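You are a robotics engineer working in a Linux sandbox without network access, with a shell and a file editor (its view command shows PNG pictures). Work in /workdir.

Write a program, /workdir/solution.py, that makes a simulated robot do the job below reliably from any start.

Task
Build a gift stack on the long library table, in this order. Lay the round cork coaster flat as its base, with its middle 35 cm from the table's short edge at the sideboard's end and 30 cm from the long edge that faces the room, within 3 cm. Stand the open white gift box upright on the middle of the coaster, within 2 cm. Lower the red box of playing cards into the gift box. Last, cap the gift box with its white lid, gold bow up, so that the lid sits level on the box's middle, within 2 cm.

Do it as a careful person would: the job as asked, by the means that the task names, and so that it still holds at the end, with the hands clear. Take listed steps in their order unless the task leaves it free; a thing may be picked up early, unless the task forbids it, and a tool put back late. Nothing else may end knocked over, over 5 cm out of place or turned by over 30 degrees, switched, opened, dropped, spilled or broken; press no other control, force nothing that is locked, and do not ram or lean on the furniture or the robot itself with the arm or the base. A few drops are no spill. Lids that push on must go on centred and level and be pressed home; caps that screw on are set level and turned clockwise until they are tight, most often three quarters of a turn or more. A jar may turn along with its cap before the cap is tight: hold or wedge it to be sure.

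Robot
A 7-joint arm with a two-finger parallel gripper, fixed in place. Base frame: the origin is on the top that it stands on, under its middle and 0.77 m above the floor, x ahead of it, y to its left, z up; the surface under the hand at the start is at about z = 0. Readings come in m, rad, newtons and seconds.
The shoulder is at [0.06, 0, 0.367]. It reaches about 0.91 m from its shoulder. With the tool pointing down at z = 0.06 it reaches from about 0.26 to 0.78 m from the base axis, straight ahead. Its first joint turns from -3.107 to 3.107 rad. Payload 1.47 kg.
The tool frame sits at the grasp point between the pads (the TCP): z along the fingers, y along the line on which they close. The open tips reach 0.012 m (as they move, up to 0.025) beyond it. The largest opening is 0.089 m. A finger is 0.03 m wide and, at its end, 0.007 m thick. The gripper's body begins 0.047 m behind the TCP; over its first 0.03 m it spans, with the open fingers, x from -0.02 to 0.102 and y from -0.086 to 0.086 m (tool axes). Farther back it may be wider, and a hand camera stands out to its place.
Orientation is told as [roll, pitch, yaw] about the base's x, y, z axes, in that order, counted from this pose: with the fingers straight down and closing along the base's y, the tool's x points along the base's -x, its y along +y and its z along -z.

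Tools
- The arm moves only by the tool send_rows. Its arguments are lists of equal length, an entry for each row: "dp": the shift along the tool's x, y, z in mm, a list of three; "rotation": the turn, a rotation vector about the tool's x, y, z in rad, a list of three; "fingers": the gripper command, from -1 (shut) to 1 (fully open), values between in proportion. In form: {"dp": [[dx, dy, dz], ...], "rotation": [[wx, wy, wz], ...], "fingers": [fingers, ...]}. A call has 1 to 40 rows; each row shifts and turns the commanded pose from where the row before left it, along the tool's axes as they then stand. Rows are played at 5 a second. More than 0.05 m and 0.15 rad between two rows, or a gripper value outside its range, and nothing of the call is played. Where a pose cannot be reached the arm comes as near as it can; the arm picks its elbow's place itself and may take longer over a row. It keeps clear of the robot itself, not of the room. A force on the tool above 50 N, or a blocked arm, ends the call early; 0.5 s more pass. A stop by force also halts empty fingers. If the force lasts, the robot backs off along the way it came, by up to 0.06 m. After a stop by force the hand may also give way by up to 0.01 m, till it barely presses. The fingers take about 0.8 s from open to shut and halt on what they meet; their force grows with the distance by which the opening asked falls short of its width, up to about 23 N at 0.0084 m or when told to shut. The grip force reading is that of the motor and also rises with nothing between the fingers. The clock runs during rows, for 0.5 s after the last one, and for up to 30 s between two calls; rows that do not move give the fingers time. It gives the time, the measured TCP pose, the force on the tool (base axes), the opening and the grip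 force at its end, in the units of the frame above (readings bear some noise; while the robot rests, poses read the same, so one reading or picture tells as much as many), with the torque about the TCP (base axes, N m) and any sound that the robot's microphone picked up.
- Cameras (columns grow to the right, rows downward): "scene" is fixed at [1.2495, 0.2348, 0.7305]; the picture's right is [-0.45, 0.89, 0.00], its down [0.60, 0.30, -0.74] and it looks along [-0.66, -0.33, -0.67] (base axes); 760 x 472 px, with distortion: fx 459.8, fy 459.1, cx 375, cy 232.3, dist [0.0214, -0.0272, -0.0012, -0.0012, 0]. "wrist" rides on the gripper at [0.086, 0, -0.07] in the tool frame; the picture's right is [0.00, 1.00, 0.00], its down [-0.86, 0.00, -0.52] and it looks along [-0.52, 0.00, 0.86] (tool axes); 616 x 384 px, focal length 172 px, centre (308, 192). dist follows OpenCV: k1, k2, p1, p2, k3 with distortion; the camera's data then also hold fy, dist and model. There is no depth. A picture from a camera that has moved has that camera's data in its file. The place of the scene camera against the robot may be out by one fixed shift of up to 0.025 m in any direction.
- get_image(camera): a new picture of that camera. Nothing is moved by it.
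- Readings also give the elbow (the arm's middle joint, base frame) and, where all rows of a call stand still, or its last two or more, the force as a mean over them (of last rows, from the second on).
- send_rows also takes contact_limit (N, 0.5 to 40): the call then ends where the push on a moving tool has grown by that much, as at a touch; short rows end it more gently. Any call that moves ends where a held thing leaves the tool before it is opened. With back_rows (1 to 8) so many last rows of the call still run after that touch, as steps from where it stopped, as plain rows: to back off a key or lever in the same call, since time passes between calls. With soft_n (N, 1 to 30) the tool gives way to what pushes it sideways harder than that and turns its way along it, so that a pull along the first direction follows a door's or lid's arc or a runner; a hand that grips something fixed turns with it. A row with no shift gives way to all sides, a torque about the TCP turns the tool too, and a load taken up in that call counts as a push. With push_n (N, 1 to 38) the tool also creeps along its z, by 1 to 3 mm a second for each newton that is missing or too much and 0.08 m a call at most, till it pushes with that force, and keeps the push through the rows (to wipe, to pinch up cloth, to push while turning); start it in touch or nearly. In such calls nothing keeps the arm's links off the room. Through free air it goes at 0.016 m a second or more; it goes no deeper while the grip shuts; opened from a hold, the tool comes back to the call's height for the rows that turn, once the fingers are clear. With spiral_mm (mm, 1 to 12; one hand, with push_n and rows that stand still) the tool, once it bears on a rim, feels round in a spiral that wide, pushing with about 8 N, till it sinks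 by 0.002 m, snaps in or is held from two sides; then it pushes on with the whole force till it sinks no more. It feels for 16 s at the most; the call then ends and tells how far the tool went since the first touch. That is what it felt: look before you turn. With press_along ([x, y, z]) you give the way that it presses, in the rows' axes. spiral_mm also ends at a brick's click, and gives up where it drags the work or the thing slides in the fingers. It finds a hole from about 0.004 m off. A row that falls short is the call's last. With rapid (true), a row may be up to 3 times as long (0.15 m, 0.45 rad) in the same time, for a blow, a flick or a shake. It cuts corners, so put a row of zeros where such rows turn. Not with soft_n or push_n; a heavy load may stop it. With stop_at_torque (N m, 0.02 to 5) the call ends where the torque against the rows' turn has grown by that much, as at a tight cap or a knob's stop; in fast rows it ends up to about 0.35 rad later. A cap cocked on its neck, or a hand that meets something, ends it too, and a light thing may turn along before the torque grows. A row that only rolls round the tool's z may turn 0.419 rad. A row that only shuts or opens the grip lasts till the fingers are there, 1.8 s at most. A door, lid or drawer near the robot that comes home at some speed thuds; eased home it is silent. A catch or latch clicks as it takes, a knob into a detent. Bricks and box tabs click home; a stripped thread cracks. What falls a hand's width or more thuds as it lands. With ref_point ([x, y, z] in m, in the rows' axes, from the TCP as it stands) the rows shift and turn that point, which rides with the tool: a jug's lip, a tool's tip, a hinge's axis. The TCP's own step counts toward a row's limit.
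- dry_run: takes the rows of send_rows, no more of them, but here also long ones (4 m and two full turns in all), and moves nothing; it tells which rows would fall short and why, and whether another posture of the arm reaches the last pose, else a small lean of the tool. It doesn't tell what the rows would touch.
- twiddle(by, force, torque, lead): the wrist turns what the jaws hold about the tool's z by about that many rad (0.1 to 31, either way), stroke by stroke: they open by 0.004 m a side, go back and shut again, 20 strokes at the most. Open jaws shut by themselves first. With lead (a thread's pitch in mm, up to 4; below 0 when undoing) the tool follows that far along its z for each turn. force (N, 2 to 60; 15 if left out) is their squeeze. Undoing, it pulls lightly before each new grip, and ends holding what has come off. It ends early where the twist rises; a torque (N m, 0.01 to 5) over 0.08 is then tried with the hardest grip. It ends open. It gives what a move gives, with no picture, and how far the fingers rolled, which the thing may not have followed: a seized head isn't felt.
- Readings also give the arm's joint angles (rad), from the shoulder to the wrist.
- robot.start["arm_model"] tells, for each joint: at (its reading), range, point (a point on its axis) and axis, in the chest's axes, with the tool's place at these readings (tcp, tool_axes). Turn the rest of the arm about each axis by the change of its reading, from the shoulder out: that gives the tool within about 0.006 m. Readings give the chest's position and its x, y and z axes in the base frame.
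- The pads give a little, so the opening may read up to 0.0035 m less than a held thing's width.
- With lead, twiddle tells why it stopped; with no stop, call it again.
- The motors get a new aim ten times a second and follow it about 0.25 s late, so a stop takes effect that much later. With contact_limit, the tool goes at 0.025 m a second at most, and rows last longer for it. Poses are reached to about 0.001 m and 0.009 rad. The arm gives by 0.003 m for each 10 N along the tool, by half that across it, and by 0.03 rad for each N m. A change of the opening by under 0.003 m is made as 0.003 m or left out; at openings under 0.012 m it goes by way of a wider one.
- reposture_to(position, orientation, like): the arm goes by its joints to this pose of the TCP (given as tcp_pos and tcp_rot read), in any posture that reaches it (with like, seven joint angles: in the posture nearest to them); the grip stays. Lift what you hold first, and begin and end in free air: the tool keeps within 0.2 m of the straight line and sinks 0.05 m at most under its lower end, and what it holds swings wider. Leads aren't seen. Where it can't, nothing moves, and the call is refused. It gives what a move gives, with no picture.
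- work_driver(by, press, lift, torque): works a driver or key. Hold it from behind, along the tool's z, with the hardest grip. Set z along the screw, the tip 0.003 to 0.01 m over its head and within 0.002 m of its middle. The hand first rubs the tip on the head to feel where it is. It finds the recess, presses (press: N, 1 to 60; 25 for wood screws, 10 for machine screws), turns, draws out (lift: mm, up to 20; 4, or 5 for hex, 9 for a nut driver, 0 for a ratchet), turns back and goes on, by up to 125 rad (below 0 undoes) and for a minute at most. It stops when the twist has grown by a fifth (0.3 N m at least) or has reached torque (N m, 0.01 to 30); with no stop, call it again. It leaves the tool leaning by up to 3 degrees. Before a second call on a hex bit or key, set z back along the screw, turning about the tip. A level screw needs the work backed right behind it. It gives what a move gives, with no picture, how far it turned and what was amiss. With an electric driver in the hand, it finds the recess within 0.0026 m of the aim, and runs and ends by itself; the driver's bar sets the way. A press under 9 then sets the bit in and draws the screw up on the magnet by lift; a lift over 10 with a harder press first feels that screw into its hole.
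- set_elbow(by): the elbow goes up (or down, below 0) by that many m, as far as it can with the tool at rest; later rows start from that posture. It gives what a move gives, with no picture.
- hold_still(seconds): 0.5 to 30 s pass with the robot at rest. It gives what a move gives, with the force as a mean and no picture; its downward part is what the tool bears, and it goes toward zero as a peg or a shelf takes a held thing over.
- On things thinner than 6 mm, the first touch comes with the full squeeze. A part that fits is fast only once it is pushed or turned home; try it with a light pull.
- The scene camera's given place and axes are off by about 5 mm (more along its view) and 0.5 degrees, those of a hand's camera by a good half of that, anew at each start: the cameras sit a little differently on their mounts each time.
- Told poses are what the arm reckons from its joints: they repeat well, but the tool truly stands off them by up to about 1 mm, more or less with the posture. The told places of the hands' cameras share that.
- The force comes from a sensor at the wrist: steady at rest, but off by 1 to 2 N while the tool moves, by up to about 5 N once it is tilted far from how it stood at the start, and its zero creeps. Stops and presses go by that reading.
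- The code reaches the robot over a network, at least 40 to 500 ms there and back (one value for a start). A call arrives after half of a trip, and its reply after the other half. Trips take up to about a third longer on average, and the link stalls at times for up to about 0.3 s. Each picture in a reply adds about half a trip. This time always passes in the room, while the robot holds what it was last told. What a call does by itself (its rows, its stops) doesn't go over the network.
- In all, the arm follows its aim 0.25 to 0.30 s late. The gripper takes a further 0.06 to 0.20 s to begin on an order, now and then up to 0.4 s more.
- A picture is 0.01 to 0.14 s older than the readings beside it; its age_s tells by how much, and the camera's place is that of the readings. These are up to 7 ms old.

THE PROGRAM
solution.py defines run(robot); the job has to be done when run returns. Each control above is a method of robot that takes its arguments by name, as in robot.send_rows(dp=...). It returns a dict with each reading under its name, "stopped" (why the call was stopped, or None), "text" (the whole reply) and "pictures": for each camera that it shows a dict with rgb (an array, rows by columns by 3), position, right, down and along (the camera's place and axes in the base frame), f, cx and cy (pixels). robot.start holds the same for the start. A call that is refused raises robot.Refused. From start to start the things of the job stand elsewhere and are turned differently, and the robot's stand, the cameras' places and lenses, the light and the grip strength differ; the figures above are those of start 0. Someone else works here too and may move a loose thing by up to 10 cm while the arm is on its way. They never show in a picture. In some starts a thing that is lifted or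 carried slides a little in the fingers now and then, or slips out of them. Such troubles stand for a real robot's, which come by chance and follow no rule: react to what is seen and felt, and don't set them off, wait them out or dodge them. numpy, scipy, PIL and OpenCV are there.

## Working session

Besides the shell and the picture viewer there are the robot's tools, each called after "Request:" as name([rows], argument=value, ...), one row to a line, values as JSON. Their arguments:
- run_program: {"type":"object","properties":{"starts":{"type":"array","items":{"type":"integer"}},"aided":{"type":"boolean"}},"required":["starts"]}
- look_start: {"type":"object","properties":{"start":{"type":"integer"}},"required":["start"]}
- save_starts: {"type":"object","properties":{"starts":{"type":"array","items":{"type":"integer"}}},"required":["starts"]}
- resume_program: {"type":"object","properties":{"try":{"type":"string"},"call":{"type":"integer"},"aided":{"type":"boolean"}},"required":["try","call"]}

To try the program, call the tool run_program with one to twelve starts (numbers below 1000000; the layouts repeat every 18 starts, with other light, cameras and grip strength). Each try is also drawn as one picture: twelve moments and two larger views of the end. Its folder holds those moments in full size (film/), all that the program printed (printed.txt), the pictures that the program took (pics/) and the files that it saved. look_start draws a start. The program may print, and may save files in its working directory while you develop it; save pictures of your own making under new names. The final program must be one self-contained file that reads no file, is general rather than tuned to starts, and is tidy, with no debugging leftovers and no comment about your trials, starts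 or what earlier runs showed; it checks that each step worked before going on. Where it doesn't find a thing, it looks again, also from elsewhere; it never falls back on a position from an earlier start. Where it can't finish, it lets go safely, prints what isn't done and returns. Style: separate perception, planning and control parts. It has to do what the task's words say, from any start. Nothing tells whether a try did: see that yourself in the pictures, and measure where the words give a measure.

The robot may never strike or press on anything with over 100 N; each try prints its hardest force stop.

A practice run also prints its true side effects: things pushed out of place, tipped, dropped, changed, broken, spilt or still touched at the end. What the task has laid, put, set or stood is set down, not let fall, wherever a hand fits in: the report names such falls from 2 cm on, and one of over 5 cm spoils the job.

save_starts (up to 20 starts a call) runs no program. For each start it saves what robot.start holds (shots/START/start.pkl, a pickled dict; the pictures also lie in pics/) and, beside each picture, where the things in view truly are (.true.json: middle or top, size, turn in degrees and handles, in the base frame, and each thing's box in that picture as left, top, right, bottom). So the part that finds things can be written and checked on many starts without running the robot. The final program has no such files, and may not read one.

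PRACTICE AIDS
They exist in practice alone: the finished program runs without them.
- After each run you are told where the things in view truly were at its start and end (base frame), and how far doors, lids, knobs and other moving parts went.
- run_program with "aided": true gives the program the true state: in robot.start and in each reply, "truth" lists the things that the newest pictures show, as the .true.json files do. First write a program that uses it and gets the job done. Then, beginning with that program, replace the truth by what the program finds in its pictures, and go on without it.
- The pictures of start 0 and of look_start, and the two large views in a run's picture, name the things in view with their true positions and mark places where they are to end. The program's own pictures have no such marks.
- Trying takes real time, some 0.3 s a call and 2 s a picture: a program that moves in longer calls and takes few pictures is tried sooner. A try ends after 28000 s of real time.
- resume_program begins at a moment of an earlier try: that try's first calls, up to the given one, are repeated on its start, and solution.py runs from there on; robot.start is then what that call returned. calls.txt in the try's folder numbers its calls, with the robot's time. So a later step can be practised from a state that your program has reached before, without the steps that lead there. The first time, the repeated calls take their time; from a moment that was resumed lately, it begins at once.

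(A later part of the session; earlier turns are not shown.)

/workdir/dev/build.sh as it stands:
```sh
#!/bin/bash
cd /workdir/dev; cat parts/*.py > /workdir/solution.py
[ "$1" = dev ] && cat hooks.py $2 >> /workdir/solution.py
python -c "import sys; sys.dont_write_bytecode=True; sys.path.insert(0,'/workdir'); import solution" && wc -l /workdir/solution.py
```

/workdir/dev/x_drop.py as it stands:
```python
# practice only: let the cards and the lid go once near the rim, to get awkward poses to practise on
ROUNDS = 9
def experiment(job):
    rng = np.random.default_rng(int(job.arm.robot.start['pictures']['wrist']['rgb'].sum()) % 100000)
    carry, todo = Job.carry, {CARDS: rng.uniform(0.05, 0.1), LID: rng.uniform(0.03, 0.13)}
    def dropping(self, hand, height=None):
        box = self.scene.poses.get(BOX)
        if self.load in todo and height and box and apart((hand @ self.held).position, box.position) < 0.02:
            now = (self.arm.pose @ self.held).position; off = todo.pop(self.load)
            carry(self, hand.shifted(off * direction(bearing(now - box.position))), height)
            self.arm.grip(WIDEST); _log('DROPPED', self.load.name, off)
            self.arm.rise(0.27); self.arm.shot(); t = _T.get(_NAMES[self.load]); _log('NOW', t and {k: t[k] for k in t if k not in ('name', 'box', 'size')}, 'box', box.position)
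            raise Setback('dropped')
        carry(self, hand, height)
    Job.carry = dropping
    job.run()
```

```bash
cd /workdir/dev; sed -n 1,300p parts/10_perception.py
```

```text
# ----------------------------------------------------------------------------------------------
# Perception
# ----------------------------------------------------------------------------------------------

WHITE, GOLD, RED, CORK = range(4)


@dataclass(frozen=True, eq=False)
class Edges:
    """Sample points on a thing's edges, in its own frame."""
    point: np.ndarray
    along: np.ndarray
    outward: np.ndarray
    face_a: np.ndarray
    face_b: np.ndarray
    colour: np.ndarray

    @classmethod
    def of(cls, samples):
        return cls(*(np.array(column) for column in zip(*samples)))

    def pick(self, which):
        return Edges(*(column[which] for column in vars(self).values()))

    def outline(self, eye):
        """The samples that bound a patch of colour for an eye at this place."""
        sight = eye - self.point
        return self.pick(((sight * self.face_a).sum(1) > 0) != ((sight * self.face_b).sum(1) > 0))


@dataclass(frozen=True, eq=False)
class Shape:
    """A prism with its origin in the middle of its underside."""
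    name: str
    half: tuple
    height: float
    period: float       # the turn after which it looks the same; 0 if it is round
    corners: np.ndarray
    edges: Edges
    patches: tuple      # (point, the side from which it shows, colour)

    @property
    def middle(self):
        return self.height / 2 * UP

    @property
    def radius(self):
        return float(np.hypot(*self.half)) if self.period else self.half[0]

    def distance(self, points):
        """How far points in its own frame are outside of it."""
        x, y = abs(points[:, :2]).T
        sides = [x - self.half[0], y - self.half[1]] if self.period else [np.hypot(x, y) - self.radius]
        beyond = np.array(sides + [abs(points[:, 2] - self.height / 2) - self.height / 2])
        return np.linalg.norm(np.maximum(beyond, 0.0), axis=0) + np.minimum(beyond.max(0), 0.0)


def block_corners(half, height):
    return grid((-half[0], half[0]), (-half[1], half[1]), (0.0, height))


def block_edges(half, height, colour, count=12):
    samples = []
    for side in range(4):
        normal, along = direction(side * np.pi / 2), direction((side + 1) * np.pi / 2)
        out, wide = half[side % 2], half[1 - side % 2]
        for s in np.linspace(-0.86, 0.86, count) * wide:
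            foot = out * normal + s * along
            samples.append((foot, along, (normal - UP) / np.sqrt(2), normal, -UP, colour))
            samples.append((foot + height * UP, along, (normal + UP) / np.sqrt(2), normal, UP, colour))
        for z in np.arange(0.015, height - 0.015, 0.012):
            corner = out * normal + wide * along + z * UP
            samples.append((corner, UP, (normal + along) / np.sqrt(2), normal, along, colour))
    return samples


def disc_edges(radius, height, colour, count=48):
    samples = []
    for angle in np.arange(count) * 2 * np.pi / count:
        normal, along = direction(angle), direction(angle + np.pi / 2)
        for z, face in ((0.0, -UP), (height, UP)):
            samples.append((radius * normal + z * UP, along, (normal + face) / np.sqrt(2), normal, face, colour))
    return samples


def ribbon_edges(half_width, height):
    spots = np.linspace(0.028, 0.060, 6)
    return [(np.array([side * half_width, y, height]), direction(np.pi / 2), side * direction(0.0), UP, 0 * UP, GOLD)
            for side in (-1, 1) for y in np.concatenate([spots, -spots])]


def patches(colour, xs, ys, z, side=0):
    return tuple((point, side * UP, colour) for point in grid(xs, ys, [z]))


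WALL = 0.003
BOX_FLOOR = 0.004
LID_TOP = 0.0285
LID_INSIDE = 0.066      # half the width inside the lid's skirt
LID_SEAT = 0.071        # the height of the lid's lower edge over the box's foot, once it is home
BOW_WIDTH = 0.018
BOW_SKEW = 0.14         # the bow's long axis against the lid's x
BOW = Pose.upright(LID_TOP * UP, BOW_SKEW).apply(block_corners((0.046, 0.011), 0.0235))

COASTER = Shape("coaster", (0.05, 0.05), 0.006, 0.0,
                block_corners((0.05, 0.05), 0.006),
                Edges.of(disc_edges(0.0498, 0.005, CORK)),
                patches(CORK, (-0.025, 0.0, 0.025), (-0.025, 0.0, 0.025), 0.006))
BOX = Shape("gift box", (0.0653, 0.0653), 0.097, np.pi / 2,
            block_corners((0.0653, 0.0653), 0.097),
            Edges.of(block_edges((0.0653, 0.0653), 0.097, WHITE)),
            patches(WHITE, (-0.05, 0.0, 0.05), (-0.05, 0.0, 0.05), 0.097))
CARDS = Shape("pack of cards", (0.033, 0.046), 0.019, np.pi,
              block_corners((0.033, 0.046), 0.019),
              Edges.of(block_edges((0.033, 0.046), 0.0185, RED, count=20)),
              patches(RED, (-0.02, 0.02), (-0.03, -0.01, 0.01, 0.03), 0.012))
LID = Shape("lid", (0.0693, 0.0693), 0.052, np.pi,
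            np.vstack([block_corners((0.0693, 0.0693), LID_TOP), BOW]),
            Edges.of(block_edges((0.0693, 0.0693), LID_TOP, WHITE) + ribbon_edges(0.009, LID_TOP)),
            patches(WHITE, (-0.045, 0.045), (-0.05, 0.05), LID_TOP, side=1)
            + patches(GOLD, (0.0,), (-0.055, 0.055), LID_TOP, side=1)
            + patches(GOLD, (-0.022, 0.0, 0.022), (0.0,), 0.046, side=1)
            + patches(WHITE, (-0.045, 0.0, 0.045), (-0.045, 0.0, 0.045), 0.01, side=-1))
THINGS = (BOX, LID, CARDS, COASTER)

# The tilts in which a thing is looked for: as it should lie, and as it may after a fall.
FLAT = (0.0,)
ON_RIM = (0.0, 0.22, 0.45)
FALLEN = {CARDS: (0.3, 0.6, 0.85, 1.1, 1.35, np.pi / 2),
          LID: (0.3, 0.6, 0.85, 1.1, 1.35, np.pi / 2, 1.9, 2.2, 2.5, 2.8, np.pi)}


def chroma(rgb):
    """Log colour ratios, which hardly change with shade; a colour cast only shifts them."""
    log = np.log(cv2.GaussianBlur(rgb.astype(np.float32), (0, 0), 0.7) + 6.0)
    return np.dstack([log[..., 0] - log[..., 1], log[..., 1] - log[..., 2]])


def widen(mask):
    return cv2.dilate(mask.astype(np.uint8), np.ones((5, 5), np.uint8)).astype(bool)


class Camera:
    def __init__(self, picture, mount=ORIGIN):
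        axes = np.column_stack([picture["right"], picture["down"], picture["along"]])
        self.pose = Pose(np.array(picture["position"], float), axes) @ mount
        self.eye = self.pose.position
        self.focal = float(picture["f"])
        self.centre = np.array([picture["cx"], picture["cy"]], float) - 0.5
        self.rows, self.columns = picture["rgb"].shape[:2]

    def project(self, points):
        local = (points - self.eye) @ self.pose.rotation
        return self.centre + self.focal * local[..., :2] / np.maximum(local[..., 2:], 1e-3)

    def lookup(self, image, pixels):
        """Nearest pixels of an image; zero outside of it."""
        u, v = np.rint(pixels[..., 0]).astype(int), np.rint(pixels[..., 1]).astype(int)
        inside = (u >= 0) & (v >= 0) & (u < self.columns) & (v < self.rows)
        values = image[v * inside, u * inside]
        return values * (inside if image.ndim == 2 else inside[..., None])

    def shadow(self, points):
        """The mask that the convex hull of these points covers in the picture."""
        mask = np.zeros((self.rows, self.columns), np.uint8)
        hull = cv2.convexHull(np.clip(self.project(points), -3000, 3000).astype(np.int32))
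        return cv2.fillConvexPoly(mask, hull, 1).astype(bool)


def wood_colour(picture, middle):
    """The commonest colour around a point of the table top."""
    camera = Camera(picture)
    span = np.linspace(-0.2, 0.2, 60)
    pixels = camera.project(flat(middle) + grid(span, span, [0.0]))
    values = camera.lookup(chroma(picture["rgb"]), pixels)
    values = values[camera.lookup(picture["rgb"].max(2) > 70, pixels)]
    colour = np.median(values, 0)
    for width in (0.08, 0.04, 0.03):
        near = np.linalg.norm(values - colour, axis=1) < width
        colour = np.median(values[near], 0) if near.any() else colour
    return colour


class View(Camera):
    """A wrist picture with its colours told against that of the table."""

    HAND_BODY = grid((0.0, 0.025), (-0.058, 0.058), (-0.06, -0.046))

    def __init__(self, picture, tool, wood, mount):
        super().__init__(picture, mount)
        self.rgb = cv2.GaussianBlur(picture["rgb"].astype(np.float32), (0, 0), 0.6)
        relative = chroma(picture["rgb"]) - wood
        depth = relative @ np.float32([0.545, 0.84])
        self.redness = relative @ np.float32([0.84, -0.545])
        self.colours = np.dstack([
            ramp(-depth, 0.03, 0.14) * ramp(abs(self.redness), 0.14, 0.07),
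            ramp(-self.redness, 0.04, 0.16) * ramp(depth, -0.1, 0.15),
            cv2.morphologyEx(ramp(self.redness, 0.15, 0.45), cv2.MORPH_CLOSE, np.ones((7, 7), np.uint8)),
            ramp(depth, 0.03, 0.13) * ramp(abs(self.redness), 0.07, 0.03),
        ]).astype(np.float32)
        brightness = self.rgb.max(2)
        black = brightness < 0.3 * np.percentile(brightness, 65)
        fingers = cv2.morphologyEx(black.astype(np.uint8), cv2.MORPH_CLOSE, np.ones((7, 7), np.uint8))
        body = np.maximum.accumulate(self.shadow(tool.apply(self.HAND_BODY)), axis=0)
        self.seen = ~widen(fingers | body)
        self.wood = self.seen & (depth > -0.1) & (self.redness > -0.05) & (self.redness < 0.16)

    def past(self, shape, pose):
        """The same view less what the shape hides."""
        view = copy.copy(self)
        view.seen = self.seen & ~widen(self.shadow(pose.apply(shape.corners)))
        return view

    def colour_at(self, pixels, colours):
        """How well each pixel has the colour asked for it, and whether it is in sight at all."""
        values = self.lookup(self.colours, pixels)
        index = np.broadcast_to(colours, values.shape[:-1])[..., None]
        return np.take_along_axis(values, index, -1)[..., 0], self.lookup(self.seen, pixels)


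@dataclass(frozen=True, eq=False)
class Sighting:
    pose: Pose
    fit: float      # share of the outline in sight that lies on edges of the picture
    shown: float    # share of the outline that is in sight

    @property
    def sure(self):
        return self.fit > 0.6 and self.shown > 0.3

    @property
    def likely(self):
        return self.fit > 0.4 and self.shown > 0.2


def patch_match(shape, views, rotation, places):
    """For each place, how well the shape's faces would have their colours there."""
    points, sides, colours = (np.array(column) for column in zip(*shape.patches))
    total, count = 0.0, 1.0
    for view in views:
        facing = (view.eye - places) @ rotation @ sides.T >= 0
        which = facing.any(0)
        match, seen = view.colour_at(view.project(places[:, None] + points[which] @ rotation.T), colours[which])
        seen = seen & facing[:, which]
        total, count = total + (match * seen).sum(1), count + seen.sum(1)
    return total / count


def outline_match(shape, views, rotation, places, width):
    """For each place, how well the shape's colours would end at its outline there."""
    total, count = 0.0, 10.0
    for view in views:
        edges = shape.edges.outline((view.eye - places.mean(0)) @ rotation)
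        points, step = places[:, None] + edges.point @ rotation.T, width * edges.outward @ rotation.T
        inner, inner_seen = view.colour_at(view.project(points - step), edges.colour)
        outer, outer_seen = view.colour_at(view.project(points + step), edges.colour)
        seen = inner_seen & outer_seen
        total, count = total + ((inner - outer) * seen).sum(1), count + seen.sum(1)
    return total / count


def stances(shape, tilts, step):
    """Poses that are tilted so, in turns by step, with their lowest corner at height 0."""
    for tilt in tilts:
        level = abs(np.sin(tilt)) < 0.01
        for yaw in np.arange(0.0, (shape.period or step) if level else 2 * np.pi, step):
            for spin in (0.0,) if level else (0.0, np.pi / 2):
                rotation = turn(yaw * UP) @ turn([0.0, tilt, 0.0]) @ turn(spin * UP)
                yield Pose(-(shape.corners @ rotation[2]).min() * UP, rotation)


def guesses(shape, views, middle, span, tilts):
    """The best few poses of the shape within span of middle, resting at its height."""
    count, step, yaw_step = (3, 0.007, np.pi / 20) if tilts is FLAT else (8, 0.012, np.pi / 12)
    axis = np.arange(-span, span + step / 2, step)
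    spots = middle + grid(axis, axis, [0.0])
    tiles = np.rint(spots[:, :2] / 0.12) @ [1, 100]
    found = []
    for stance in stances(shape, tilts, yaw_step):
        places = spots + stance.position
        faces = patch_match(shape, views, stance.rotation, places)
        for tile in np.unique(tiles[faces > 0.45]):
            which = np.flatnonzero((tiles == tile) & (faces > 0.45))
            score = outline_match(shape, views, stance.rotation, places[which], step) + 0.4 * faces[which]
            found.append((score.max(), Pose(places[which[score.argmax()]], stance.rotation)))
    best = []
    for _, pose in sorted(found, key=lambda entry: -entry[0]):
        if len(best) < count and all(apart(pose.position, other.position) > 0.03
                                     or pose.rotation[:, 2] @ other.rotation[:, 2] < 0.9 for other in best):
            best.append(pose)
    return best


def trace_edges(shape, view, pose, reach):
    """Looks across each outline sample, up to reach (m), for the edge in the picture.

    Gives the samples in sight, the edge's pixel and normal for each, and whether one was found.
    """
    edges = shape.edges.outline(pose.inverse().apply(view.eye))
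    pixel = view.project(pose.apply(edges.point))
```

```bash
cd /workdir/dev; sed -n 301,570p parts/10_perception.py; cat show.sh; cat ed.py; ls ../runs | tail -30
```

```text
    along = view.project(pose.apply(edges.point + 0.001 * edges.along)) - pixel
    outward = view.project(pose.apply(edges.point + 0.001 * edges.outward)) - pixel
    normal = along[:, ::-1] * [1, -1] / (np.linalg.norm(along, axis=1, keepdims=True) + 1e-9)
    normal *= np.sign((normal * outward).sum(1, keepdims=True))
    steps = int(np.clip(2 * reach * view.focal / np.linalg.norm(pose.position - view.eye), 4, 50))
    margin = 6
    offsets = np.arange(-steps - margin, steps + margin + 1) / 2
    line = (pixel[:, None] + offsets[:, None] * normal[:, None]).astype(np.float32)
    match, seen = view.colour_at(line, edges.colour[:, None])
    shown = seen[:, steps:steps + 2 * margin + 1].all(1)
    rgb = cv2.remap(view.rgb, line[..., 0], line[..., 1], cv2.INTER_LINEAR, borderMode=cv2.BORDER_REPLICATE)

    def beside(values, shift):
        return values[:, margin + shift:values.shape[1] - margin + shift]

    drop = sum(beside(match, -shift) - beside(match, shift) for shift in (3, 4, 5)) / 3
    drop *= beside(seen, -5) & beside(seen, 5)
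    slope = np.linalg.norm(beside(rgb, 1) - beside(rgb, -1), axis=2)
    strength = np.maximum(drop, 0.0) * slope
    rows, peak = np.arange(len(pixel)), strength[:, 1:-1].argmax(1) + 1
    before, at, after = (slope[rows, peak + shift] for shift in (-1, 0, 1))
    nudge = np.clip((after - before) / (2 * np.maximum(2 * at - before - after, 1e-3)), -1.0, 1.0)
    hit = pixel + ((peak - steps + nudge) / 2)[:, None] * normal
    found = drop[rows, peak] > 0.3
    return edges.point[shown], hit[shown], normal[shown], found[shown], len(pixel)


# How far a fit may shift and turn a thing from its guess, and the wrist camera from its told place.
STANDING = np.array([0.05, 0.05, 0.0003, 0.001, 0.001, 0.5])
LEVEL = np.array([0.05, 0.05, 0.01, 0.003, 0.003, 0.5])
LOOSE = np.array([0.02, 0.02, 0.02, 0.1, 0.1, 0.2])
IN_HAND = np.array([0.015, 0.005, 0.015, 0.04, 0.15, 0.1])
MOUNT = np.array([0.003, 0.003, 0.005, 0.004, 0.004, 0.004])


def fit_edges(arrange, slack, reaches=(0.012, 0.006, 0.003, 0.002)):
    """Finds the change for which the (shape, view, pose) entries of arrange(change) match the pictures.

    Gives the change, the share of the outline in sight that fits, and the share in sight.
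    """
    def misses(change):
        return np.concatenate([((view.project(pose.apply(points)) - hit) * normal).sum(1)
                               for (_, view, pose), (points, hit, normal, _, _) in zip(arrange(change), traces)])

    change = np.zeros(len(slack))
    for reach in reaches:
        traces = [trace_edges(*entry, reach) for entry in arrange(change)]
        found = np.concatenate([trace[3] for trace in traces])
        shown = len(found) / sum(trace[4] for trace in traces)
        if found.sum() < 8:
            return change, 0.0, shown
        for _ in range(4):
            miss = misses(change)
            slopes = np.column_stack([(misses(change + 1e-5 * unit) - miss) / 1e-5 for unit in np.eye(len(slack))])
            spread = np.clip(1.5 * np.median(abs(miss[found])), 0.4, 10.0)
            weight = found / (1 + (miss / (1.5 * spread)) ** 2) ** 2 / (2 * spread) ** 2
            change -= np.linalg.solve(slopes.T @ (weight[:, None] * slopes) + np.diag(slack ** -2.0),
                                      slopes.T @ (weight * miss) + change / slack ** 2)
    return change, float((found & (abs(misses(change)) < 1.6)).mean()), shown


def refine(shape, views, frame, slack=LEVEL, within=ORIGIN):
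    """Fits a thing that is guessed to be at frame @ within; the slack is along the axes of frame."""
    change, fit, shown = fit_edges(
        lambda change: [(shape, view, frame @ nudge(change) @ within) for view in views], slack)
    pose = frame @ nudge(change) @ within
    faces = patch_match(shape, views, pose.rotation, pose.position[None])[0]
    plausible = faces > 0.5 and abs(change[2]) < 0.008 + slack[2]
    return Sighting(pose, fit * plausible, shown)


def find(shape, views, middle, span, tilts=FLAT):
    """The surest sighting of the shape within span of middle and at about its height, or None."""
    poses = guesses(shape, views, middle, span, tilts)
    if tilts is not FLAT:
        poses = [refine(shape, views, pose, LOOSE).pose for pose in poses]
    sightings = [refine(shape, views, pose, LEVEL if tilts is FLAT else LOOSE) for pose in poses]
    sightings = [sighting for sighting in sightings if sighting.sure]
    return max(sightings, key=lambda sighting: sighting.fit * min(sighting.shown, 0.6), default=None)


def find_in_hand(shape, view, tool, held):
    """How a thing sits in the fingers now; that it has slid or swung far needs clear evidence."""
    best = refine(shape, [view], tool, IN_HAND, held)
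    for pitch, sink in product((0.0, -0.15, 0.15, -0.3, 0.3), (0.0, 0.012)):
        if best.fit < 0.8:
            other = refine(shape, [view], tool @ nudge(np.array([0.0, 0.0, sink, 0.0, pitch, 0.0])), IN_HAND, held)
            best = other if other.sure and other.fit > best.fit + 0.1 else best
    return tool.inverse() @ best.pose if best.likely else held


def calibrate(views, poses):
    """How the wrist camera stands off its told place, from things on the table in several views."""
    def arrange(change):
        mount, *moves = map(nudge, change.reshape(-1, 6))
        frames = [view.pose @ mount.inverse() @ view.pose.inverse() for view in views]
        return [(shape, view, frame @ Pose.upright(flat(pose.position), pose.yaw) @ move)
                for (shape, pose), move in zip(poses.items(), moves) for view, frame in zip(views, frames)]

    change, fit, _ = fit_edges(arrange, np.concatenate([MOUNT] + [STANDING] * len(poses)))
    return nudge(change[:6]) if fit > 0.6 else ORIGIN


def find_corner(views, middle, span=0.75, cell=0.005):
    """The table's corner with the redder floor beyond both edges, or None.

    Its x points out over the short edge to the sideboard, its y over the long edge into the room.
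    """
    axis = np.arange(-span, span, cell)
    votes = [view.lookup(np.dstack([view.wood * (2 * ramp(view.redness, 0.015, 0.055) - 1), view.wood]),
                         view.project(middle + grid(axis, axis, [0.0]))) for view in views]
    red, count = sum(votes).T
    floor = (red / np.maximum(count, 1)).reshape(len(axis), -1).astype(np.float32)
    before = np.float32([[1], [1], [1], [0], [0], [0], [0]]) / 3

    def edge_leading_to(image, length):
        step = cv2.filter2D(np.maximum(-image, 0), -1, before) * cv2.filter2D(np.maximum(image, 0), -1, before[::-1])
        cells = int(length / cell)
        return cv2.blur(step, (cells, 1), anchor=(cells - 1, 0), borderType=cv2.BORDER_CONSTANT)

    def best_of(yaws):
        results = []
        for yaw in yaws:
            warp = cv2.getRotationMatrix2D((len(axis) / 2,) * 2, -np.degrees(yaw), 1.0)
            turned = cv2.warpAffine(floor, warp, floor.shape)
            score = edge_leading_to(turned, 0.4) * edge_leading_to(turned.T, 0.6).T
            i, j = np.unravel_index(score.argmax(), score.shape)
            results.append((score[i, j], Pose.upright(middle, yaw) @ Pose.upright([axis[i], axis[j], 0.0])))
        return max(results, key=lambda result: result[0])

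    _, rough = best_of(np.radians(np.arange(0, 360, 2)))
    score, corner = best_of(rough.yaw + np.radians(np.arange(-2, 2, 0.25)))
    return corner if score > 0.08 else None


class FreeSpace:
    """The room that the clutter leaves: a point is free if some view shows bare wood behind it."""

    def __init__(self, views, poses):
        self.maps = []
        for view in views:
            bare = view.wood.copy()
            for shape, pose in poses.items():
                bare |= view.seen & widen(view.shadow(pose.apply(shape.corners)))
            bare = cv2.medianBlur(bare.astype(np.uint8), 5)
            self.maps.append((view, cv2.distanceTransform(bare, cv2.DIST_L2, 3)))

    def room(self, points):
        """The free distance around each point, as far as the views prove it."""
        return np.max([view.lookup(pixels_free, view.project(points)) / view.focal
                       * ((points - view.eye) @ view.pose.rotation[:, 2]) for view, pixels_free in self.maps], 0)


class Scene:
    """What is known of the table and of the things on it."""

    def __init__(self, overview):
        camera = Camera(overview)
        gaze = camera.pose.rotation[:, 2]
        self.focus = camera.eye - gaze * camera.eye[2] / gaze[2]
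        self.wood = None
        self.mount = None
        self.corner = None
        self.free = None
        self.poses = {}
        self.cards_inside = False

    @property
    def goal(self):
        return self.corner.apply(np.array([-FROM_SHORT_EDGE, -FROM_LONG_EDGE, 0.0]))

    @property
    def complete(self):
        return self.corner is not None and len(self.poses) + self.cards_inside == len(THINGS)

    def view(self, picture, tool):
        if self.wood is None:
            self.wood = wood_colour(picture, self.focus)
        return View(picture, tool, self.wood, self.mount or ORIGIN)

    def take_in(self, shots, earlier):
        """Finds everything anew in pictures from above; earlier poses vouch only for what is covered."""
        views = [self.view(*shot) for shot in shots]
        self.find_things(views, earlier)
        if self.mount is None and len(self.poses) >= 2:
            self.mount = calibrate(views, self.poses)
            return self.take_in(shots, earlier)
        self.corner = self.corner or find_corner(views, self.focus)
        if self.corner:
            self.focus = self.goal
        self.free = FreeSpace(views, self.poses)

    def find_things(self, views, earlier):
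        if BOX in earlier:
            lid = find(LID, views, earlier[BOX].position + (LID_SEAT + 0.008) * UP, 0.07, ON_RIM)
            if lid:
                self.poses = {**earlier, LID: lid.pose}
                return
        self.poses, self.cards_inside = {}, False
        for shape in THINGS:
            sighting = self.search(shape, views)
            if sighting:
                self.poses[shape] = sighting.pose
        if COASTER not in self.poses and COASTER in earlier and BOX in self.poses:
            if apart(earlier[COASTER].position, self.poses[BOX].position) < 0.04:
                self.poses[COASTER] = earlier[COASTER]
        self.poses = {shape: self.at_rest(shape, pose) for shape, pose in self.poses.items()}

    def search(self, shape, views):
        """Looks for a thing flat on the table first, then for where else it may have got to."""
        clear = self.past_others(views, shape)
        sighting = find(shape, clear, self.focus, 0.48)
        if sighting or shape not in FALLEN:
            return sighting
        if shape is CARDS and BOX in self.poses:
            rim = self.poses[BOX].position + BOX.height * UP
            sighting = find(CARDS, views, rim, 0.08) or find(CARDS, views, rim, 0.08, ON_RIM)
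            self.cards_inside = not sighting and self.shows_red_in_box(views)
            if sighting or self.cards_inside:
                return sighting
        return find(shape, clear, self.focus, 0.4, FALLEN[shape])

    def at_rest(self, shape, pose):
        """The pose with the height that its support gives it, if it lies flat."""
        if pose.tilt > 0.02 or pose.position[2] > 0.014:
            return pose
        coaster = self.poses.get(COASTER)
        on_coaster = shape is not COASTER and coaster and apart(coaster.position, pose.position) < COASTER.radius
        return Pose.upright(flat(pose.position) + (COASTER.height if on_coaster else 0.0) * UP, pose.yaw)

    def past_others(self, views, shape):
        """The views less what the taller kinds of thing hide."""
        for other in THINGS[:THINGS.index(shape)]:
            if other in self.poses:
                views = [view.past(other, self.poses[other]) for view in views]
        return views

    def shows_red_in_box(self, views):
        box = self.poses[BOX]
        view = min(views, key=lambda view: apart(view.eye, box.position))
        span = np.linspace(-0.045, 0.045, 20)
        red, _ = view.colour_at(view.project(box.apply(grid(span, span, [0.02]))), RED)
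        return bool(red.mean() > 0.12)

    def follow(self, shape, views):
        """Looks for a thing at and around its last place; tells how far it has shifted, or raises if it is gone."""
        last = self.poses[shape]
        if last.apply(shape.corners)[:, 2].min() < 0.03:
            views = self.past_others(views, shape)
        sighting = refine(shape, views, last, LEVEL if last.tilt < 0.02 else LOOSE)
        if sighting.shown <= 0.3:
            return ORIGIN
        if sighting.fit < 0.8 and last.tilt < 0.02:
            sighting = find(shape, views, last.position, 0.14) or sighting
        if not (sighting.sure or sighting.likely and apart(sighting.pose.position, last.position) < 0.005):
            raise Setback(f"the {shape.name} is no longer where it was")
        twins = [sighting.pose @ Pose.upright(np.zeros(3), step * shape.period) for step in range(4)]
        pose = min(twins, key=last.angle_to) if shape.period else Pose(sighting.pose.position, last.rotation)
        self.poses[shape] = self.at_rest(shape, pose)
        return self.poses[shape] @ last.inverse()


#!/bin/bash
# compact log of a run
grep -v "   q \[" /workdir/runs/$1/log.txt | sed -e 's/stopped in row \([0-9]*\): the force on the tool changed by as much as was as[a-z]*/touch row \1/; s/playing cards/cards/g; s/gift box/box/g; s/ tilt 0\.[0-4]\/0//g; s/blocker None//; s/askew -\?0.00//; s/  */ /g; s/\[ /[/g; s/ \]/]/g; s/ \[\]$//' | cut -c1-${2:-210}
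P, Q, C, H = 'parts/10_perception.py', 'parts/20_planning.py', 'parts/30_control.py', 'hooks.py'
def sub(path, old, new, count=1):
    s = open(path).read()
    assert s.count(old) == count, (path, old, s.count(old))
    open(path, 'w').write(s.replace(old, new))
008_start33
008_start34
008_start35
010_start20
011_start19
011_start24
011_start25
012_start25
013_start25
014_start19
014_start25
015_start36
015_start37
015_start38
015_start39
015_start40
015_start41
015_start42
015_start43
015_start44
016_start37
017_start45
017_start46
017_start47
017_start48
017_start49
017_start50
017_start51
017_start52
017_start53
```

```bash
cd /workdir/dev; sed -i '/^ROUNDS = 9/d' x_drop.py; ./build.sh dev x_drop.py
```

```text
1522 /workdir/solution.py
```

Request:
run_program(starts=[45,47,48,50,51,52], aided=true)

```text
start 45: the program ran to its end; ended at 624 s after 278 calls; force stops 0; side effects: none; picture: runs/018_start45/film.png
truly, at the start (base frame, m): coaster middle [0.454, -0.066, 0.003], turned -87.0 degrees; left part of the library table top [0.62, -0.25, 0.0], turned 0.0 degrees; gift box middle [0.792, -0.102, 0.049], turned 86.0 degrees; pack of cards middle [0.388, -0.185, 0.01], turned 86.0 degrees; box lid middle [0.713, -0.292, 0.026], turned 50.0 degrees
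truly, at the end (base frame, m): left part of the library table top [0.62, -0.25, 0.0], turned 0.0 degrees; gift box middle [0.552, -0.156, 0.055], turned 72.0 degrees; box lid middle [0.552, -0.155, 0.103], turned -18.0 degrees
truly, parts that move: spray bottle trigger turns from 0 (shut) to 20 (open) degrees: -0 at the start, -0 to -0 on the way, -0 at the end; radio tuning knob turns from 0 (shut) to 270 (open) degrees: 0 at the start, 0 to 0 on the way, 0 at the end; radio volume knob turns from 0 (shut) to 270 (open) degrees: 0 at the start, 0 to 0 on the way, 0 at the end
Setback: dropped.
Setback: dropped.
The gift stack is built.

start 47: the program ran to its end; ended at 519 s after 250 calls; force stops 0; side effects: none; picture: runs/018_start47/film.png
truly, at the start (base frame, m): coaster middle [0.482, 0.103, 0.003], turned 178.0 degrees; left part of the library table top [0.67, -0.2, 0.0], turned 0.0 degrees; gift box middle [0.746, 0.011, 0.049], turned 167.0 degrees; pack of cards middle [0.549, -0.357, 0.01], turned 149.0 degrees; box lid middle [0.793, -0.217, 0.026], turned -26.0 degrees
truly, at the end (base frame, m): left part of the library table top [0.67, -0.2, 0.0], turned 0.0 degrees; gift box middle [0.604, -0.096, 0.055], turned -171.0 degrees; box lid middle [0.605, -0.097, 0.103], turned 9.0 degrees
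truly, parts that move: spray bottle trigger turns from 0 (shut) to 20 (open) degrees: -0 at the start, -0 to -0 on the way, -0 at the end; radio tuning knob turns from 0 (shut) to 270 (open) degrees: 0 at the start, 0 to 0 on the way, 0 at the end; radio volume knob turns from 0 (shut) to 270 (open) degrees: 0 at the start, 0 to 0 on the way, 0 at the end
Setback: dropped.
Setback: dropped.
The gift stack is built.

start 48: the program ran to its end; ended at 695 s after 318 calls; force stops 0; side effects: card deck was dropped, not set down; picture: runs/018_start48/film.png
truly, at the start (base frame, m): coaster middle [0.55, 0.14, 0.003], turned 0.0 degrees; left part of the library table top [0.67, -0.15, 0.0], turned 0.0 degrees; gift box middle [0.845, -0.006, 0.049], turned 11.0 degrees; pack of cards middle [0.663, -0.163, 0.01], turned 168.0 degrees; box lid middle [0.811, -0.297, 0.026], turned 174.0 degrees
truly, at the end (base frame, m): gift box middle [0.606, -0.051, 0.055], turned 165.0 degrees; box lid middle [0.607, -0.052, 0.103], turned -15.0 degrees
truly, parts that move: spray bottle trigger turns from 0 (shut) to 20 (open) degrees: -0 at the start, -0 to -0 on the way, -0 at the end; radio tuning knob turns from 0 (shut) to 270 (open) degrees: 0 at the start, 0 to 0 on the way, 0 at the end; radio volume knob turns from 0 (shut) to 270 (open) degrees: 0 at the start, 0 to 0 on the way, 0 at the end
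Setback: dropped.
Setback: a move was stopped: stopped in row 6: the held thing left the tool; the commanded pose is now the mea
Setback: a move was stopped: stopped in row 5: the held thing left the tool; the commanded pose is now the mea
Setback: dropped.
The gift stack is built.

start 50: the program ran to its end; ended at 578 s after 244 calls; force stops 0; side effects: none; picture: runs/018_start50/film.png
truly, at the start (base frame, m): coaster middle [0.388, 0.08, 0.003], turned 22.0 degrees; left part of the library table top [0.62, -0.25, 0.0], turned 0.0 degrees; gift box middle [0.779, -0.115, 0.049], turned -73.0 degrees; pack of cards middle [0.492, -0.336, 0.01], turned 158.0 degrees; box lid middle [0.687, -0.332, 0.026], turned -98.0 degrees; jar candle middle [0.15, -0.21, 0.045], turned 180.0 degrees; water bowl middle [0.3, -0.39, 0.034], turned 180.0 degrees
truly, at the end (base frame, m): left part of the library table top [0.62, -0.25, 0.0], turned 0.0 degrees; gift box middle [0.549, -0.143, 0.055], turned -103.0 degrees; box lid middle [0.549, -0.143, 0.103], turned -13.0 degrees
truly, parts that move: spray bottle trigger turns from 0 (shut) to 20 (open) degrees: -0 at the start, -0 to -0 on the way, -0 at the end; radio tuning knob turns from 0 (shut) to 270 (open) degrees: 0 at the start, 0 to 0 on the way, 0 at the end; radio volume knob turns from 0 (shut) to 270 (open) degrees: 0 at the start, 0 to 0 on the way, 0 at the end
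Setback: the coaster met something on its way.
Setback: dropped.
Setback: dropped.
The gift stack is built.

start 51: the program ran to its end; ended at 1364 s after 424 calls; force stops 0; side effects: none; picture: runs/018_start51/film.png
truly, at the start (base frame, m): coaster middle [0.426, 0.51, 0.003], turned 153.0 degrees; left part of the library table top [0.615, 0.261, 0.0], turned 45.0 degrees; gift box middle [0.608, 0.428, 0.049], turned -115.0 degrees; pack of cards middle [0.436, 0.102, 0.01], turned 48.0 degrees; box lid middle [0.828, 0.271, 0.026], turned 64.0 degrees; spray bottle trigger middle [0.7, -0.132, 0.225], turned to -0.0 degrees (shut 0.0, open 20.0); water bowl middle [0.488, -0.064, 0.034], turned -135.0 degrees; pillar candle middle [0.361, -0.191, 0.06], turned -135.0 degrees; spray bottle middle [0.665, -0.142, 0.135], turned -165.0 degrees; jar candle middle [0.255, -0.042, 0.045], turned -135.0 degrees; succulent middle [0.523, -0.255, 0.053], turned -135.0 degrees; glass vase middle [0.396, -0.368, 0.11], turned -135.0 degrees; door key middle [0.226, -0.155, 0.001], turned 75.0 degrees; bud vase middle [0.247, -0.262, 0.075], turned -135.0 degrees; radio tuning knob middle [0.774, 0.071, 0.056], turned to 0.0 degrees (shut 0.0, open 270.0)
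truly, at the end (base frame, m): left part of the library table top [0.615, 0.261, 0.0], turned 45.0 degrees; gift box middle [0.498, 0.296, 0.055], turned -133.0 degrees; pack of cards middle [0.496, 0.295, 0.02], turned -178.0 degrees; box lid middle [0.629, 0.368, 0.07], turned 101.0 degrees
truly, parts that move: spray bottle trigger turns from 0 (shut) to 20 (open) degrees: -0 at the start, -0 to -0 on the way, -0 at the end; radio tuning knob turns from 0 (shut) to 270 (open) degrees: 0 at the start, 0 to 0 on the way, 0 at the end; radio volume knob turns from 0 (shut) to 270 (open) degrees: 0 at the start, 0 to 0 on the way, 0 at the end
id is no longer where it was.
Setback: the lid is no longer where it was.
Setback: the lid is no longer where it was.
Setback: the lid is no longer where it was.
Setback: the lid is no longer where it was.
Setback: the lid is no longer where it was.
Setback: the lid is no longer where it was.
Setback: the lid is no longer where it was.
Setback: the lid is no longer where it was.
Setback: the lid is no longer where it was.
Setback: the lid is no longer where it was.
Setback: the lid is no longer where it was.
Setback: the lid is no longer where it was.
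Not done: the lid is not on the gift box.

start 52: the program ran to its end; ended at 2083 s after 630 calls; force stops 0; side effects: none; picture: runs/018_start52/film.png
truly, at the start (base frame, m): coaster middle [0.437, 0.41, 0.003], turned 15.0 degrees; left part of the library table top [0.615, 0.261, 0.0], turned 45.0 degrees; gift box middle [0.566, 0.583, 0.049], turned 98.0 degrees; pack of cards middle [0.649, 0.083, 0.01], turned -152.0 degrees; box lid middle [0.829, 0.346, 0.026], turned 22.0 degrees; spray bottle trigger middle [0.7, -0.132, 0.225], turned to -0.0 degrees (shut 0.0, open 20.0); water bowl middle [0.488, -0.064, 0.034], turned -135.0 degrees; pillar candle middle [0.361, -0.191, 0.06], turned -135.0 degrees; jar candle middle [0.255, -0.042, 0.045], turned -135.0 degrees; spray bottle middle [0.665, -0.142, 0.135], turned -165.0 degrees; succulent middle [0.523, -0.255, 0.053], turned -135.0 degrees; door key middle [0.226, -0.155, 0.001], turned 75.0 degrees; bud vase middle [0.247, -0.262, 0.075], turned -135.0 degrees
truly, at the end (base frame, m): coaster middle [0.497, 0.28, 0.003], turned 15.0 degrees; left part of the library table top [0.615, 0.261, 0.0], turned 45.0 degrees; gift box middle [0.453, 0.277, 0.055], turned -86.0 degrees; pack of cards middle [0.452, 0.272, 0.02], turned 141.0 degrees; box lid middle [0.358, 0.273, 0.07], turned -88.0 degrees
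truly, parts that move: spray bottle trigger turns from 0 (shut) to 20 (open) degrees: -0 at the start, -0 to -0 on the way, -0 at the end; radio tuning knob turns from 0 (shut) to 270 (open) degrees: 0 at the start, 0 to 0 on the way, 0 at the end; radio volume knob turns from 0 (shut) to 270 (open) degrees: 0 at the start, 0 to 0 on the way, 0 at the end
ck: the coaster is not in sight.
Setback: the coaster is not in sight.
Setback: the coaster is not in sight.
Setback: the coaster is not in sight.
Setback: the coaster is not in sight.
Setback: the coaster is not in sight.
Setback: the coaster is not in sight.
Setback: the coaster is not in sight.
Setback: the coaster is not in sight.
Setback: the coaster is not in sight.
Setback: the coaster is not in sight.
Setback: the coaster is not in sight.
Setback: the coaster is not in sight.
Not done: the coaster is not at its place; the gift box is not on the coaster; the lid is not on the gift box.
```

```bash
cd /workdir/dev; ./show.sh 018_start51 170 | awk '/DROPPED lid/{f=1} f' | head -40; echo ------; ./show.sh 018_start52 170 | awk '/DROPPED lid/{f=1} f' | head -30
```

```text
[474s #197] DROPPED lid 0.048681063882883194
[476s #199] NOW {'centre': [0.582, 0.218, 0.07], 'yaw': 55.0, 'tilt': 50, 'foot_top_z': [0.0, 0.141]} box [0.5 0.3 0.]
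Setback: dropped.
[487s #204] q swung
[492s #207] q swung
[499s #210] q swung
[499s #211] SURVEY box err [-0.1 1.5 -0.5] 0.2d | lid err [0.8 1.1 -0.] -0.1d tilt 50.9/50 | coaster err [1. 2.1 0.] 0.0d | inside True goal [4. 2.9 0.] shots 60
[499s #211] plan topple lid cost 0.12 at [548.5 96.9 43.5] twist 0.77 lean 0.00 open 0 to [662.5 261.2 43.5]
[532s #213] follow lid err [3.8 -0.5 0.6] -0.1d tilt 51.2/50 
[539s #216] follow lid err [3.7 -0.4 0.5] -0.3d tilt 50.4/50 
[545s #219] follow lid err [3.7 -0.4 0.5] -0.3d tilt 50.4/50 UNSEEN
[565s #225] q swung
[571s #228] q swung
[577s #231] q swung
[577s #232] SURVEY box err [0.1 1.8 -0.5] -1.1d | lid err [-14.7 -3.7 -19.6] -89.4d tilt 129.5/51 | coaster err [1. 2.1 0.] 0.0d | inside True goal [4. 2.9 0.] shots 66
[577s #232] plan topple lid cost 0.88 at [646.9 248.6 66.9] twist 1.39 lean 0.00 open 0 to [603.4 443.8 66.9]
Setback: the lid is no longer where it was.
[617s #237] q swung
[622s #240] q swung
[628s #243] q swung
[628s #244] SURVEY box err [-0.1 1.6 -0.5] -1.0d | lid err [-14.7 -4.3 -20.6] -89.4d tilt 129.3/51 | coaster err [1. 2.1 0.] 0.0d | inside True goal [4. 2.9 0.] shots 70
[628s #244] plan topple lid cost 0.91 at [647. 247.8 66.7] twist 1.40 lean 0.00 open 0 to [602.4 442.8 66.7]
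Setback: the lid is no longer where it was.
[667s #249] q swung
[672s #252] q swung
[679s #255] q swung
[679s #256] SURVEY box err [-0.3 1.6 -0.5] -1.3d | lid err [-14.6 -4.1 -20.] -89.1d tilt 129.2/51 | coaster err [1. 2.1 0.] 0.0d | inside True goal [4. 2.9 0.] shots 74
[679s #256] plan topple lid cost 0.89 at [647.6 248.2 66.9] twist 1.40 lean 0.00 open 0 to [602.6 443. 66.9]
Setback: the lid is no longer where it was.
[718s #261] q swung
[723s #264] q swung
[729s #267] q swung
[729s #268] SURVEY box err [-0.1 1.9 -0.5] -1.2d | lid err [-14.7 -4.6 -20.4] -89.0d tilt 129.3/51 | coaster err [1. 2.1 0.] 0.0d | inside True goal [4. 2.9 0.] shots 78
[729s #268] plan topple lid cost 0.91 at [647.4 247.8 66.7] twist 1.40 lean 0.00 open 0 to [602.2 442.7 66.7]
Setback: the lid is no longer where it was.
[766s #273] q swung
[772s #276] q swung
[778s #279] q swung
[778s #280] SURVEY box err [-0.1 1.9 -0.5] -0.9d | lid err [-15. -4. -19.8] -89.3d tilt 129.4/51 | coaster err [1. 2.1 0.] 0.0d | inside True goal [4. 2.9 0.] shots 82
[778s #280] plan topple lid cost 0.88 at [646.8 248.2 66.9] twist 1.39 lean 0.00 open 0 to [602.7 443.3 66.9]
------
[411s #173] DROPPED lid 0.06371778598616631
[413s #175] NOW {'centre': [0.561, 0.188, 0.07], 'yaw': 40.0, 'tilt': 50, 'foot_top_z': [0.0, 0.141]} box [0.5 0.3 0.]
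Setback: dropped.
[424s #180] q swung
[429s #183] q swung
[436s #186] q swung
[436s #187] SURVEY box err [0. 0.7 -0.5] 0.4d | lid err [-0. 0.9 1.] -0.2d tilt 50.6/50 | coaster err [0.3 -0.1 0.] 0.0d | inside True goal [4.1 -3.5 0.] shots 53
[436s #187] plan topple lid cost 0.02 at [680.1 233.3 43.6] twist 0.34 lean 0.00 open 0 to [527. 104.7 43.6]
[465s #189] follow lid err [-0. 0.9 1.] -0.2d tilt 50.6/50 UNSEEN
[473s #192] follow lid err [-0. 0.9 1.] -0.2d tilt 50.6/50 UNSEEN
[478s #195] follow lid err [-0. 0.9 1.] -0.2d tilt 50.6/50 UNSEEN
[500s #202] q swung
[505s #205] q swung
[512s #208] q swung
[512s #209] SURVEY box err [-0.4 0.4 -0.5] -0.7d | lid err [5.7 17.9 -14.3] -89.5d tilt 130.2/50 | coaster err [1.3 -0.1 0.] 0.0d | inside True goal [4.1 -3.5 0.] shots 5
[512s #209] plan grasp box cost 0.65 at [490.9 328.6 95.] twist -0.94 lean 0.00 open 40 
[512s #209] plan onto coaster cost 12.79 at [443. 311.8 95.] twist 0.36 lean 0.00 open 40 blocker lid
[512s #209] plan topple lid cost 1.43 at [553.2 122.6 42.3] twist 1.02 lean 0.30 open 0 to [362.3 182.2 42.3]
[543s #211] follow lid err [5.8 16.4 -15.7] 89.8d tilt 129.6/50 
[551s #214] follow lid err [5.8 15.5 -16.6] 89.6d tilt 129.5/50 
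[556s #217] follow lid err [5.5 16.1 -21.5] 87.7d tilt 132.0/50 
[578s #224] q swung
[583s #227] q swung
[590s #230] q swung
[620s #233] q swung
[624s #236] q swung
[628s #239] q swung
[632s #242] q swung
[636s #245] q swung
[636s #246] SURVEY box err [0.1 0.1 -6.5] 0.3d | lid err [17.7 0.7 -15.7] 89.7d tilt 130.2/50 | inside True goal [4.1 -3.5 0.] shots 70
```

```bash
cd /workdir/dev; ./show.sh 018_start48 170 | awk '/DROPPED pack/{f=1} f' | head -50; echo; ./show.sh 018_start50 170 | head -16
```

```text
[179s #78] DROPPED pack of cards 0.053340480893331814
[181s #80] NOW {'centre': [0.604, -0.037, 0.02], 'yaw': 54.0, 'tilt': 180, 'foot_top_z': [0.01, 0.029]} box [0.6 -0.1 0.]
Setback: dropped.
[190s #85] q swung
[194s #88] q swung
[200s #91] q swung
[200s #92] SURVEY box err [1.4 -0.4 -0.5] -0.8d | lid err [-1.6 -1.4 -0.] -0.4d | coaster err [0.9 -0.4 0.] 0.0d | inside True goal [4.1 -2.7 0.] shots 26
[200s #92] plan grasp lid cost 7.55 at [781.4 -299.2 59.7] twist 0.42 lean 0.75 open 46 blocker lid 
[200s #92] plan grasp lid cost 4.55 at [781.4 -299.2 59.7] twist 0.42 lean 0.75 open 46 
[210s #94] follow lid err [1.5 -0.2 0.] -0.4d 
[216s #97] follow lid err [1.3 -0.3 0.] -0.4d 
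[220s #100] follow lid err [1.3 -0.8 0.] -0.4d 
[224s #103] hold lid err [0.9 -0.4 -0.2] -0.1d in hand [-20.6 0.3 62.8] gap 0.0179
[224s #103] plan parking cost 0.57 at [754.7 -196. 59.8] twist -0.01 lean 0.76 open 40 
[230s #106] hold lid err [1.1 -1.6 -0.4] 0.1d in hand [-20.6 0.5 62.9] gap 0.0179
[240s #109] stop touch row 9 z 0.0592 F [-1.0, 0.2, 0.5] M [-0.02, -0.13, -0.07] gap 0.0179
[240s #109] lowered lid above -0.7
[252s #115] q swung
[256s #118] q swung
[262s #121] q swung
[262s #122] SURVEY box err [1.5 -0.2 -0.5] -0.9d | lid err [-1. -0.8 0.] -0.4d | coaster err [0.9 -0.4 0.] 0.0d | inside True goal [4.1 -2.7 0.] shots 34
[262s #122] plan grasp lid cost 0.19 at [779. -204.8 59.1] twist -0.03 lean 0.24 open 46 
[273s #124] follow lid err [0.4 -0.1 -0.] -0.2d 
[279s #127] follow lid err [0.5 -0.6 -0.] -0.2d 
[284s #130] follow lid err [0.4 -0.7 -0.] -0.3d 
[287s #133] hold lid err [-0.3 -1.1 0.7] -0.5d tilt 1.2/0 in hand [-14.3 0.7 57.7] gap 0.0179
[287s #133] plan beside cost 2.24 at [752.5 -188.6 59.4] twist -0.91 lean 0.23 open 40 
[293s #136] stop stopped in row 6: the held thing left the tool; the commanded pose is z 0.1837 F [-0.4, 0.5, 0.7] M [-0.03, -0.05, -0.02] gap 0.0
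Setback: a move was stopped: stopped in row 6: the held thing left the tool; the commanded pose is now the measured one.
[303s #141] q swung
[307s #144] q swung
[313s #147] q swung
[313s #148] SURVEY box err [1.5 -0.3 -0.5] -0.8d | lid err [-0.6 -2. 0.] -0.6d | coaster err [0.9 -0.4 0.] 0.0d | inside True goal [4.1 -2.7 0.] shots 41
[313s #148] plan grasp lid cost 0.64 at [759.4 -204. 59.1] twist -0.76 lean 0.24 open 51 askew 0.15
[325s #150] follow lid err [0.1 -1. 0.] -0.6d 
[331s #153] follow lid err [0.2 -0.8 0.] -0.5d 
[336s #156] follow lid err [0. -1. 0.] -0.6d 
[340s #159] hold lid err [-0.9 -1.2 1.1] -0.9d tilt 1.1/0 in hand [-13.1 0.9 55.9] gap 0.0179
[340s #159] plan beside cost 2.10 at [752.3 -188.3 57.4] twist -0.91 lean 0.22 open 40 
[344s #162] stop stopped in row 5: the held thing left the tool; the commanded pose is z 0.1811 F [-0.7, 0.3, 0.8] M [0.0, -0.09, -0.02] gap 0.0
Setback: a move was stopped: stopped in row 5: the held thing left the tool; the commanded pose is now the measured one.
[354s #167] q swung
[358s #170] q swung
[364s #173] q swung
[364s #174] SURVEY box err [1.4 -0.1 -0.5] -0.9d | lid err [-0.4 -1.5 -0.] -0.8d | coaster err [0.9 -0.4 0.] 0.0d | inside True goal [4.1 -2.7 0.] shots 48
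[364s #174] plan grasp lid cost 0.42 at [756.6 -198.5 57.9] twist -0.94 lean 0.12 open 46 
[376s #176] follow lid err [-0.2 -0.7 0.] -0.7d 
[382s #179] follow lid err [-0.2 -0.5 0.] -0.7d 
[387s #182] follow lid err [0. -0.9 0.] -0.6d 
[391s #185] hold lid err [-0.6 -0.7 0.2] -1.1d tilt 1.0/0 in hand [-6.7 0.8 56.5] gap 0.0179

[10s #3] q swung
[16s #6] q swung
[22s #9] q swung
[22s #10] SURVEY box err [1.1 1.7 -0.5] -0.4d | lid err [0.4 1.4 0.] 0.5d | pack of cards err [0.6 0.9 -0.5] 0.4d | coaster err [0.5 2.6 0.] 0.0d | inside False goal [0.8
[22s #10] plan push cost 1.13 at [347.4 140.1 23.8] twist -1.40 lean 0.00 open 55 to [517.8 -98.2 23.8]
[38s #12] follow coaster err [2. 1.1 0.] 0.0d 
[47s #15] follow coaster err [19.2 0.6 0.] 0.0d 
[50s #16] plan push cost 0.92 at [278.4 130.9 23.8] twist -1.33 lean 0.00 open 55 to [510.9 -104. 23.8]
[52s #18] follow coaster err [2.2 1.2 0.] 0.0d 
[52s #18] plan push cost 1.74 at [264.9 124.8 27.3] twist -1.30 lean -0.30 open 55 to [514.7 -110.4 27.3]
[55s #20] follow coaster err [2.2 1.2 0.] 0.0d 
[63s #23] follow coaster err [2.2 0.6 0.] 0.0d 
[68s #26] follow coaster err [2.3 0.8 0.] 0.0d 
[80s #28] stop touch row 6 z 0.0287 F [0.2, -0.4, 0.1] M [0.07, 0.02, 0.0] gap 0.0553
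Setback: the coaster met something on its way.
[91s #33] q swung
```

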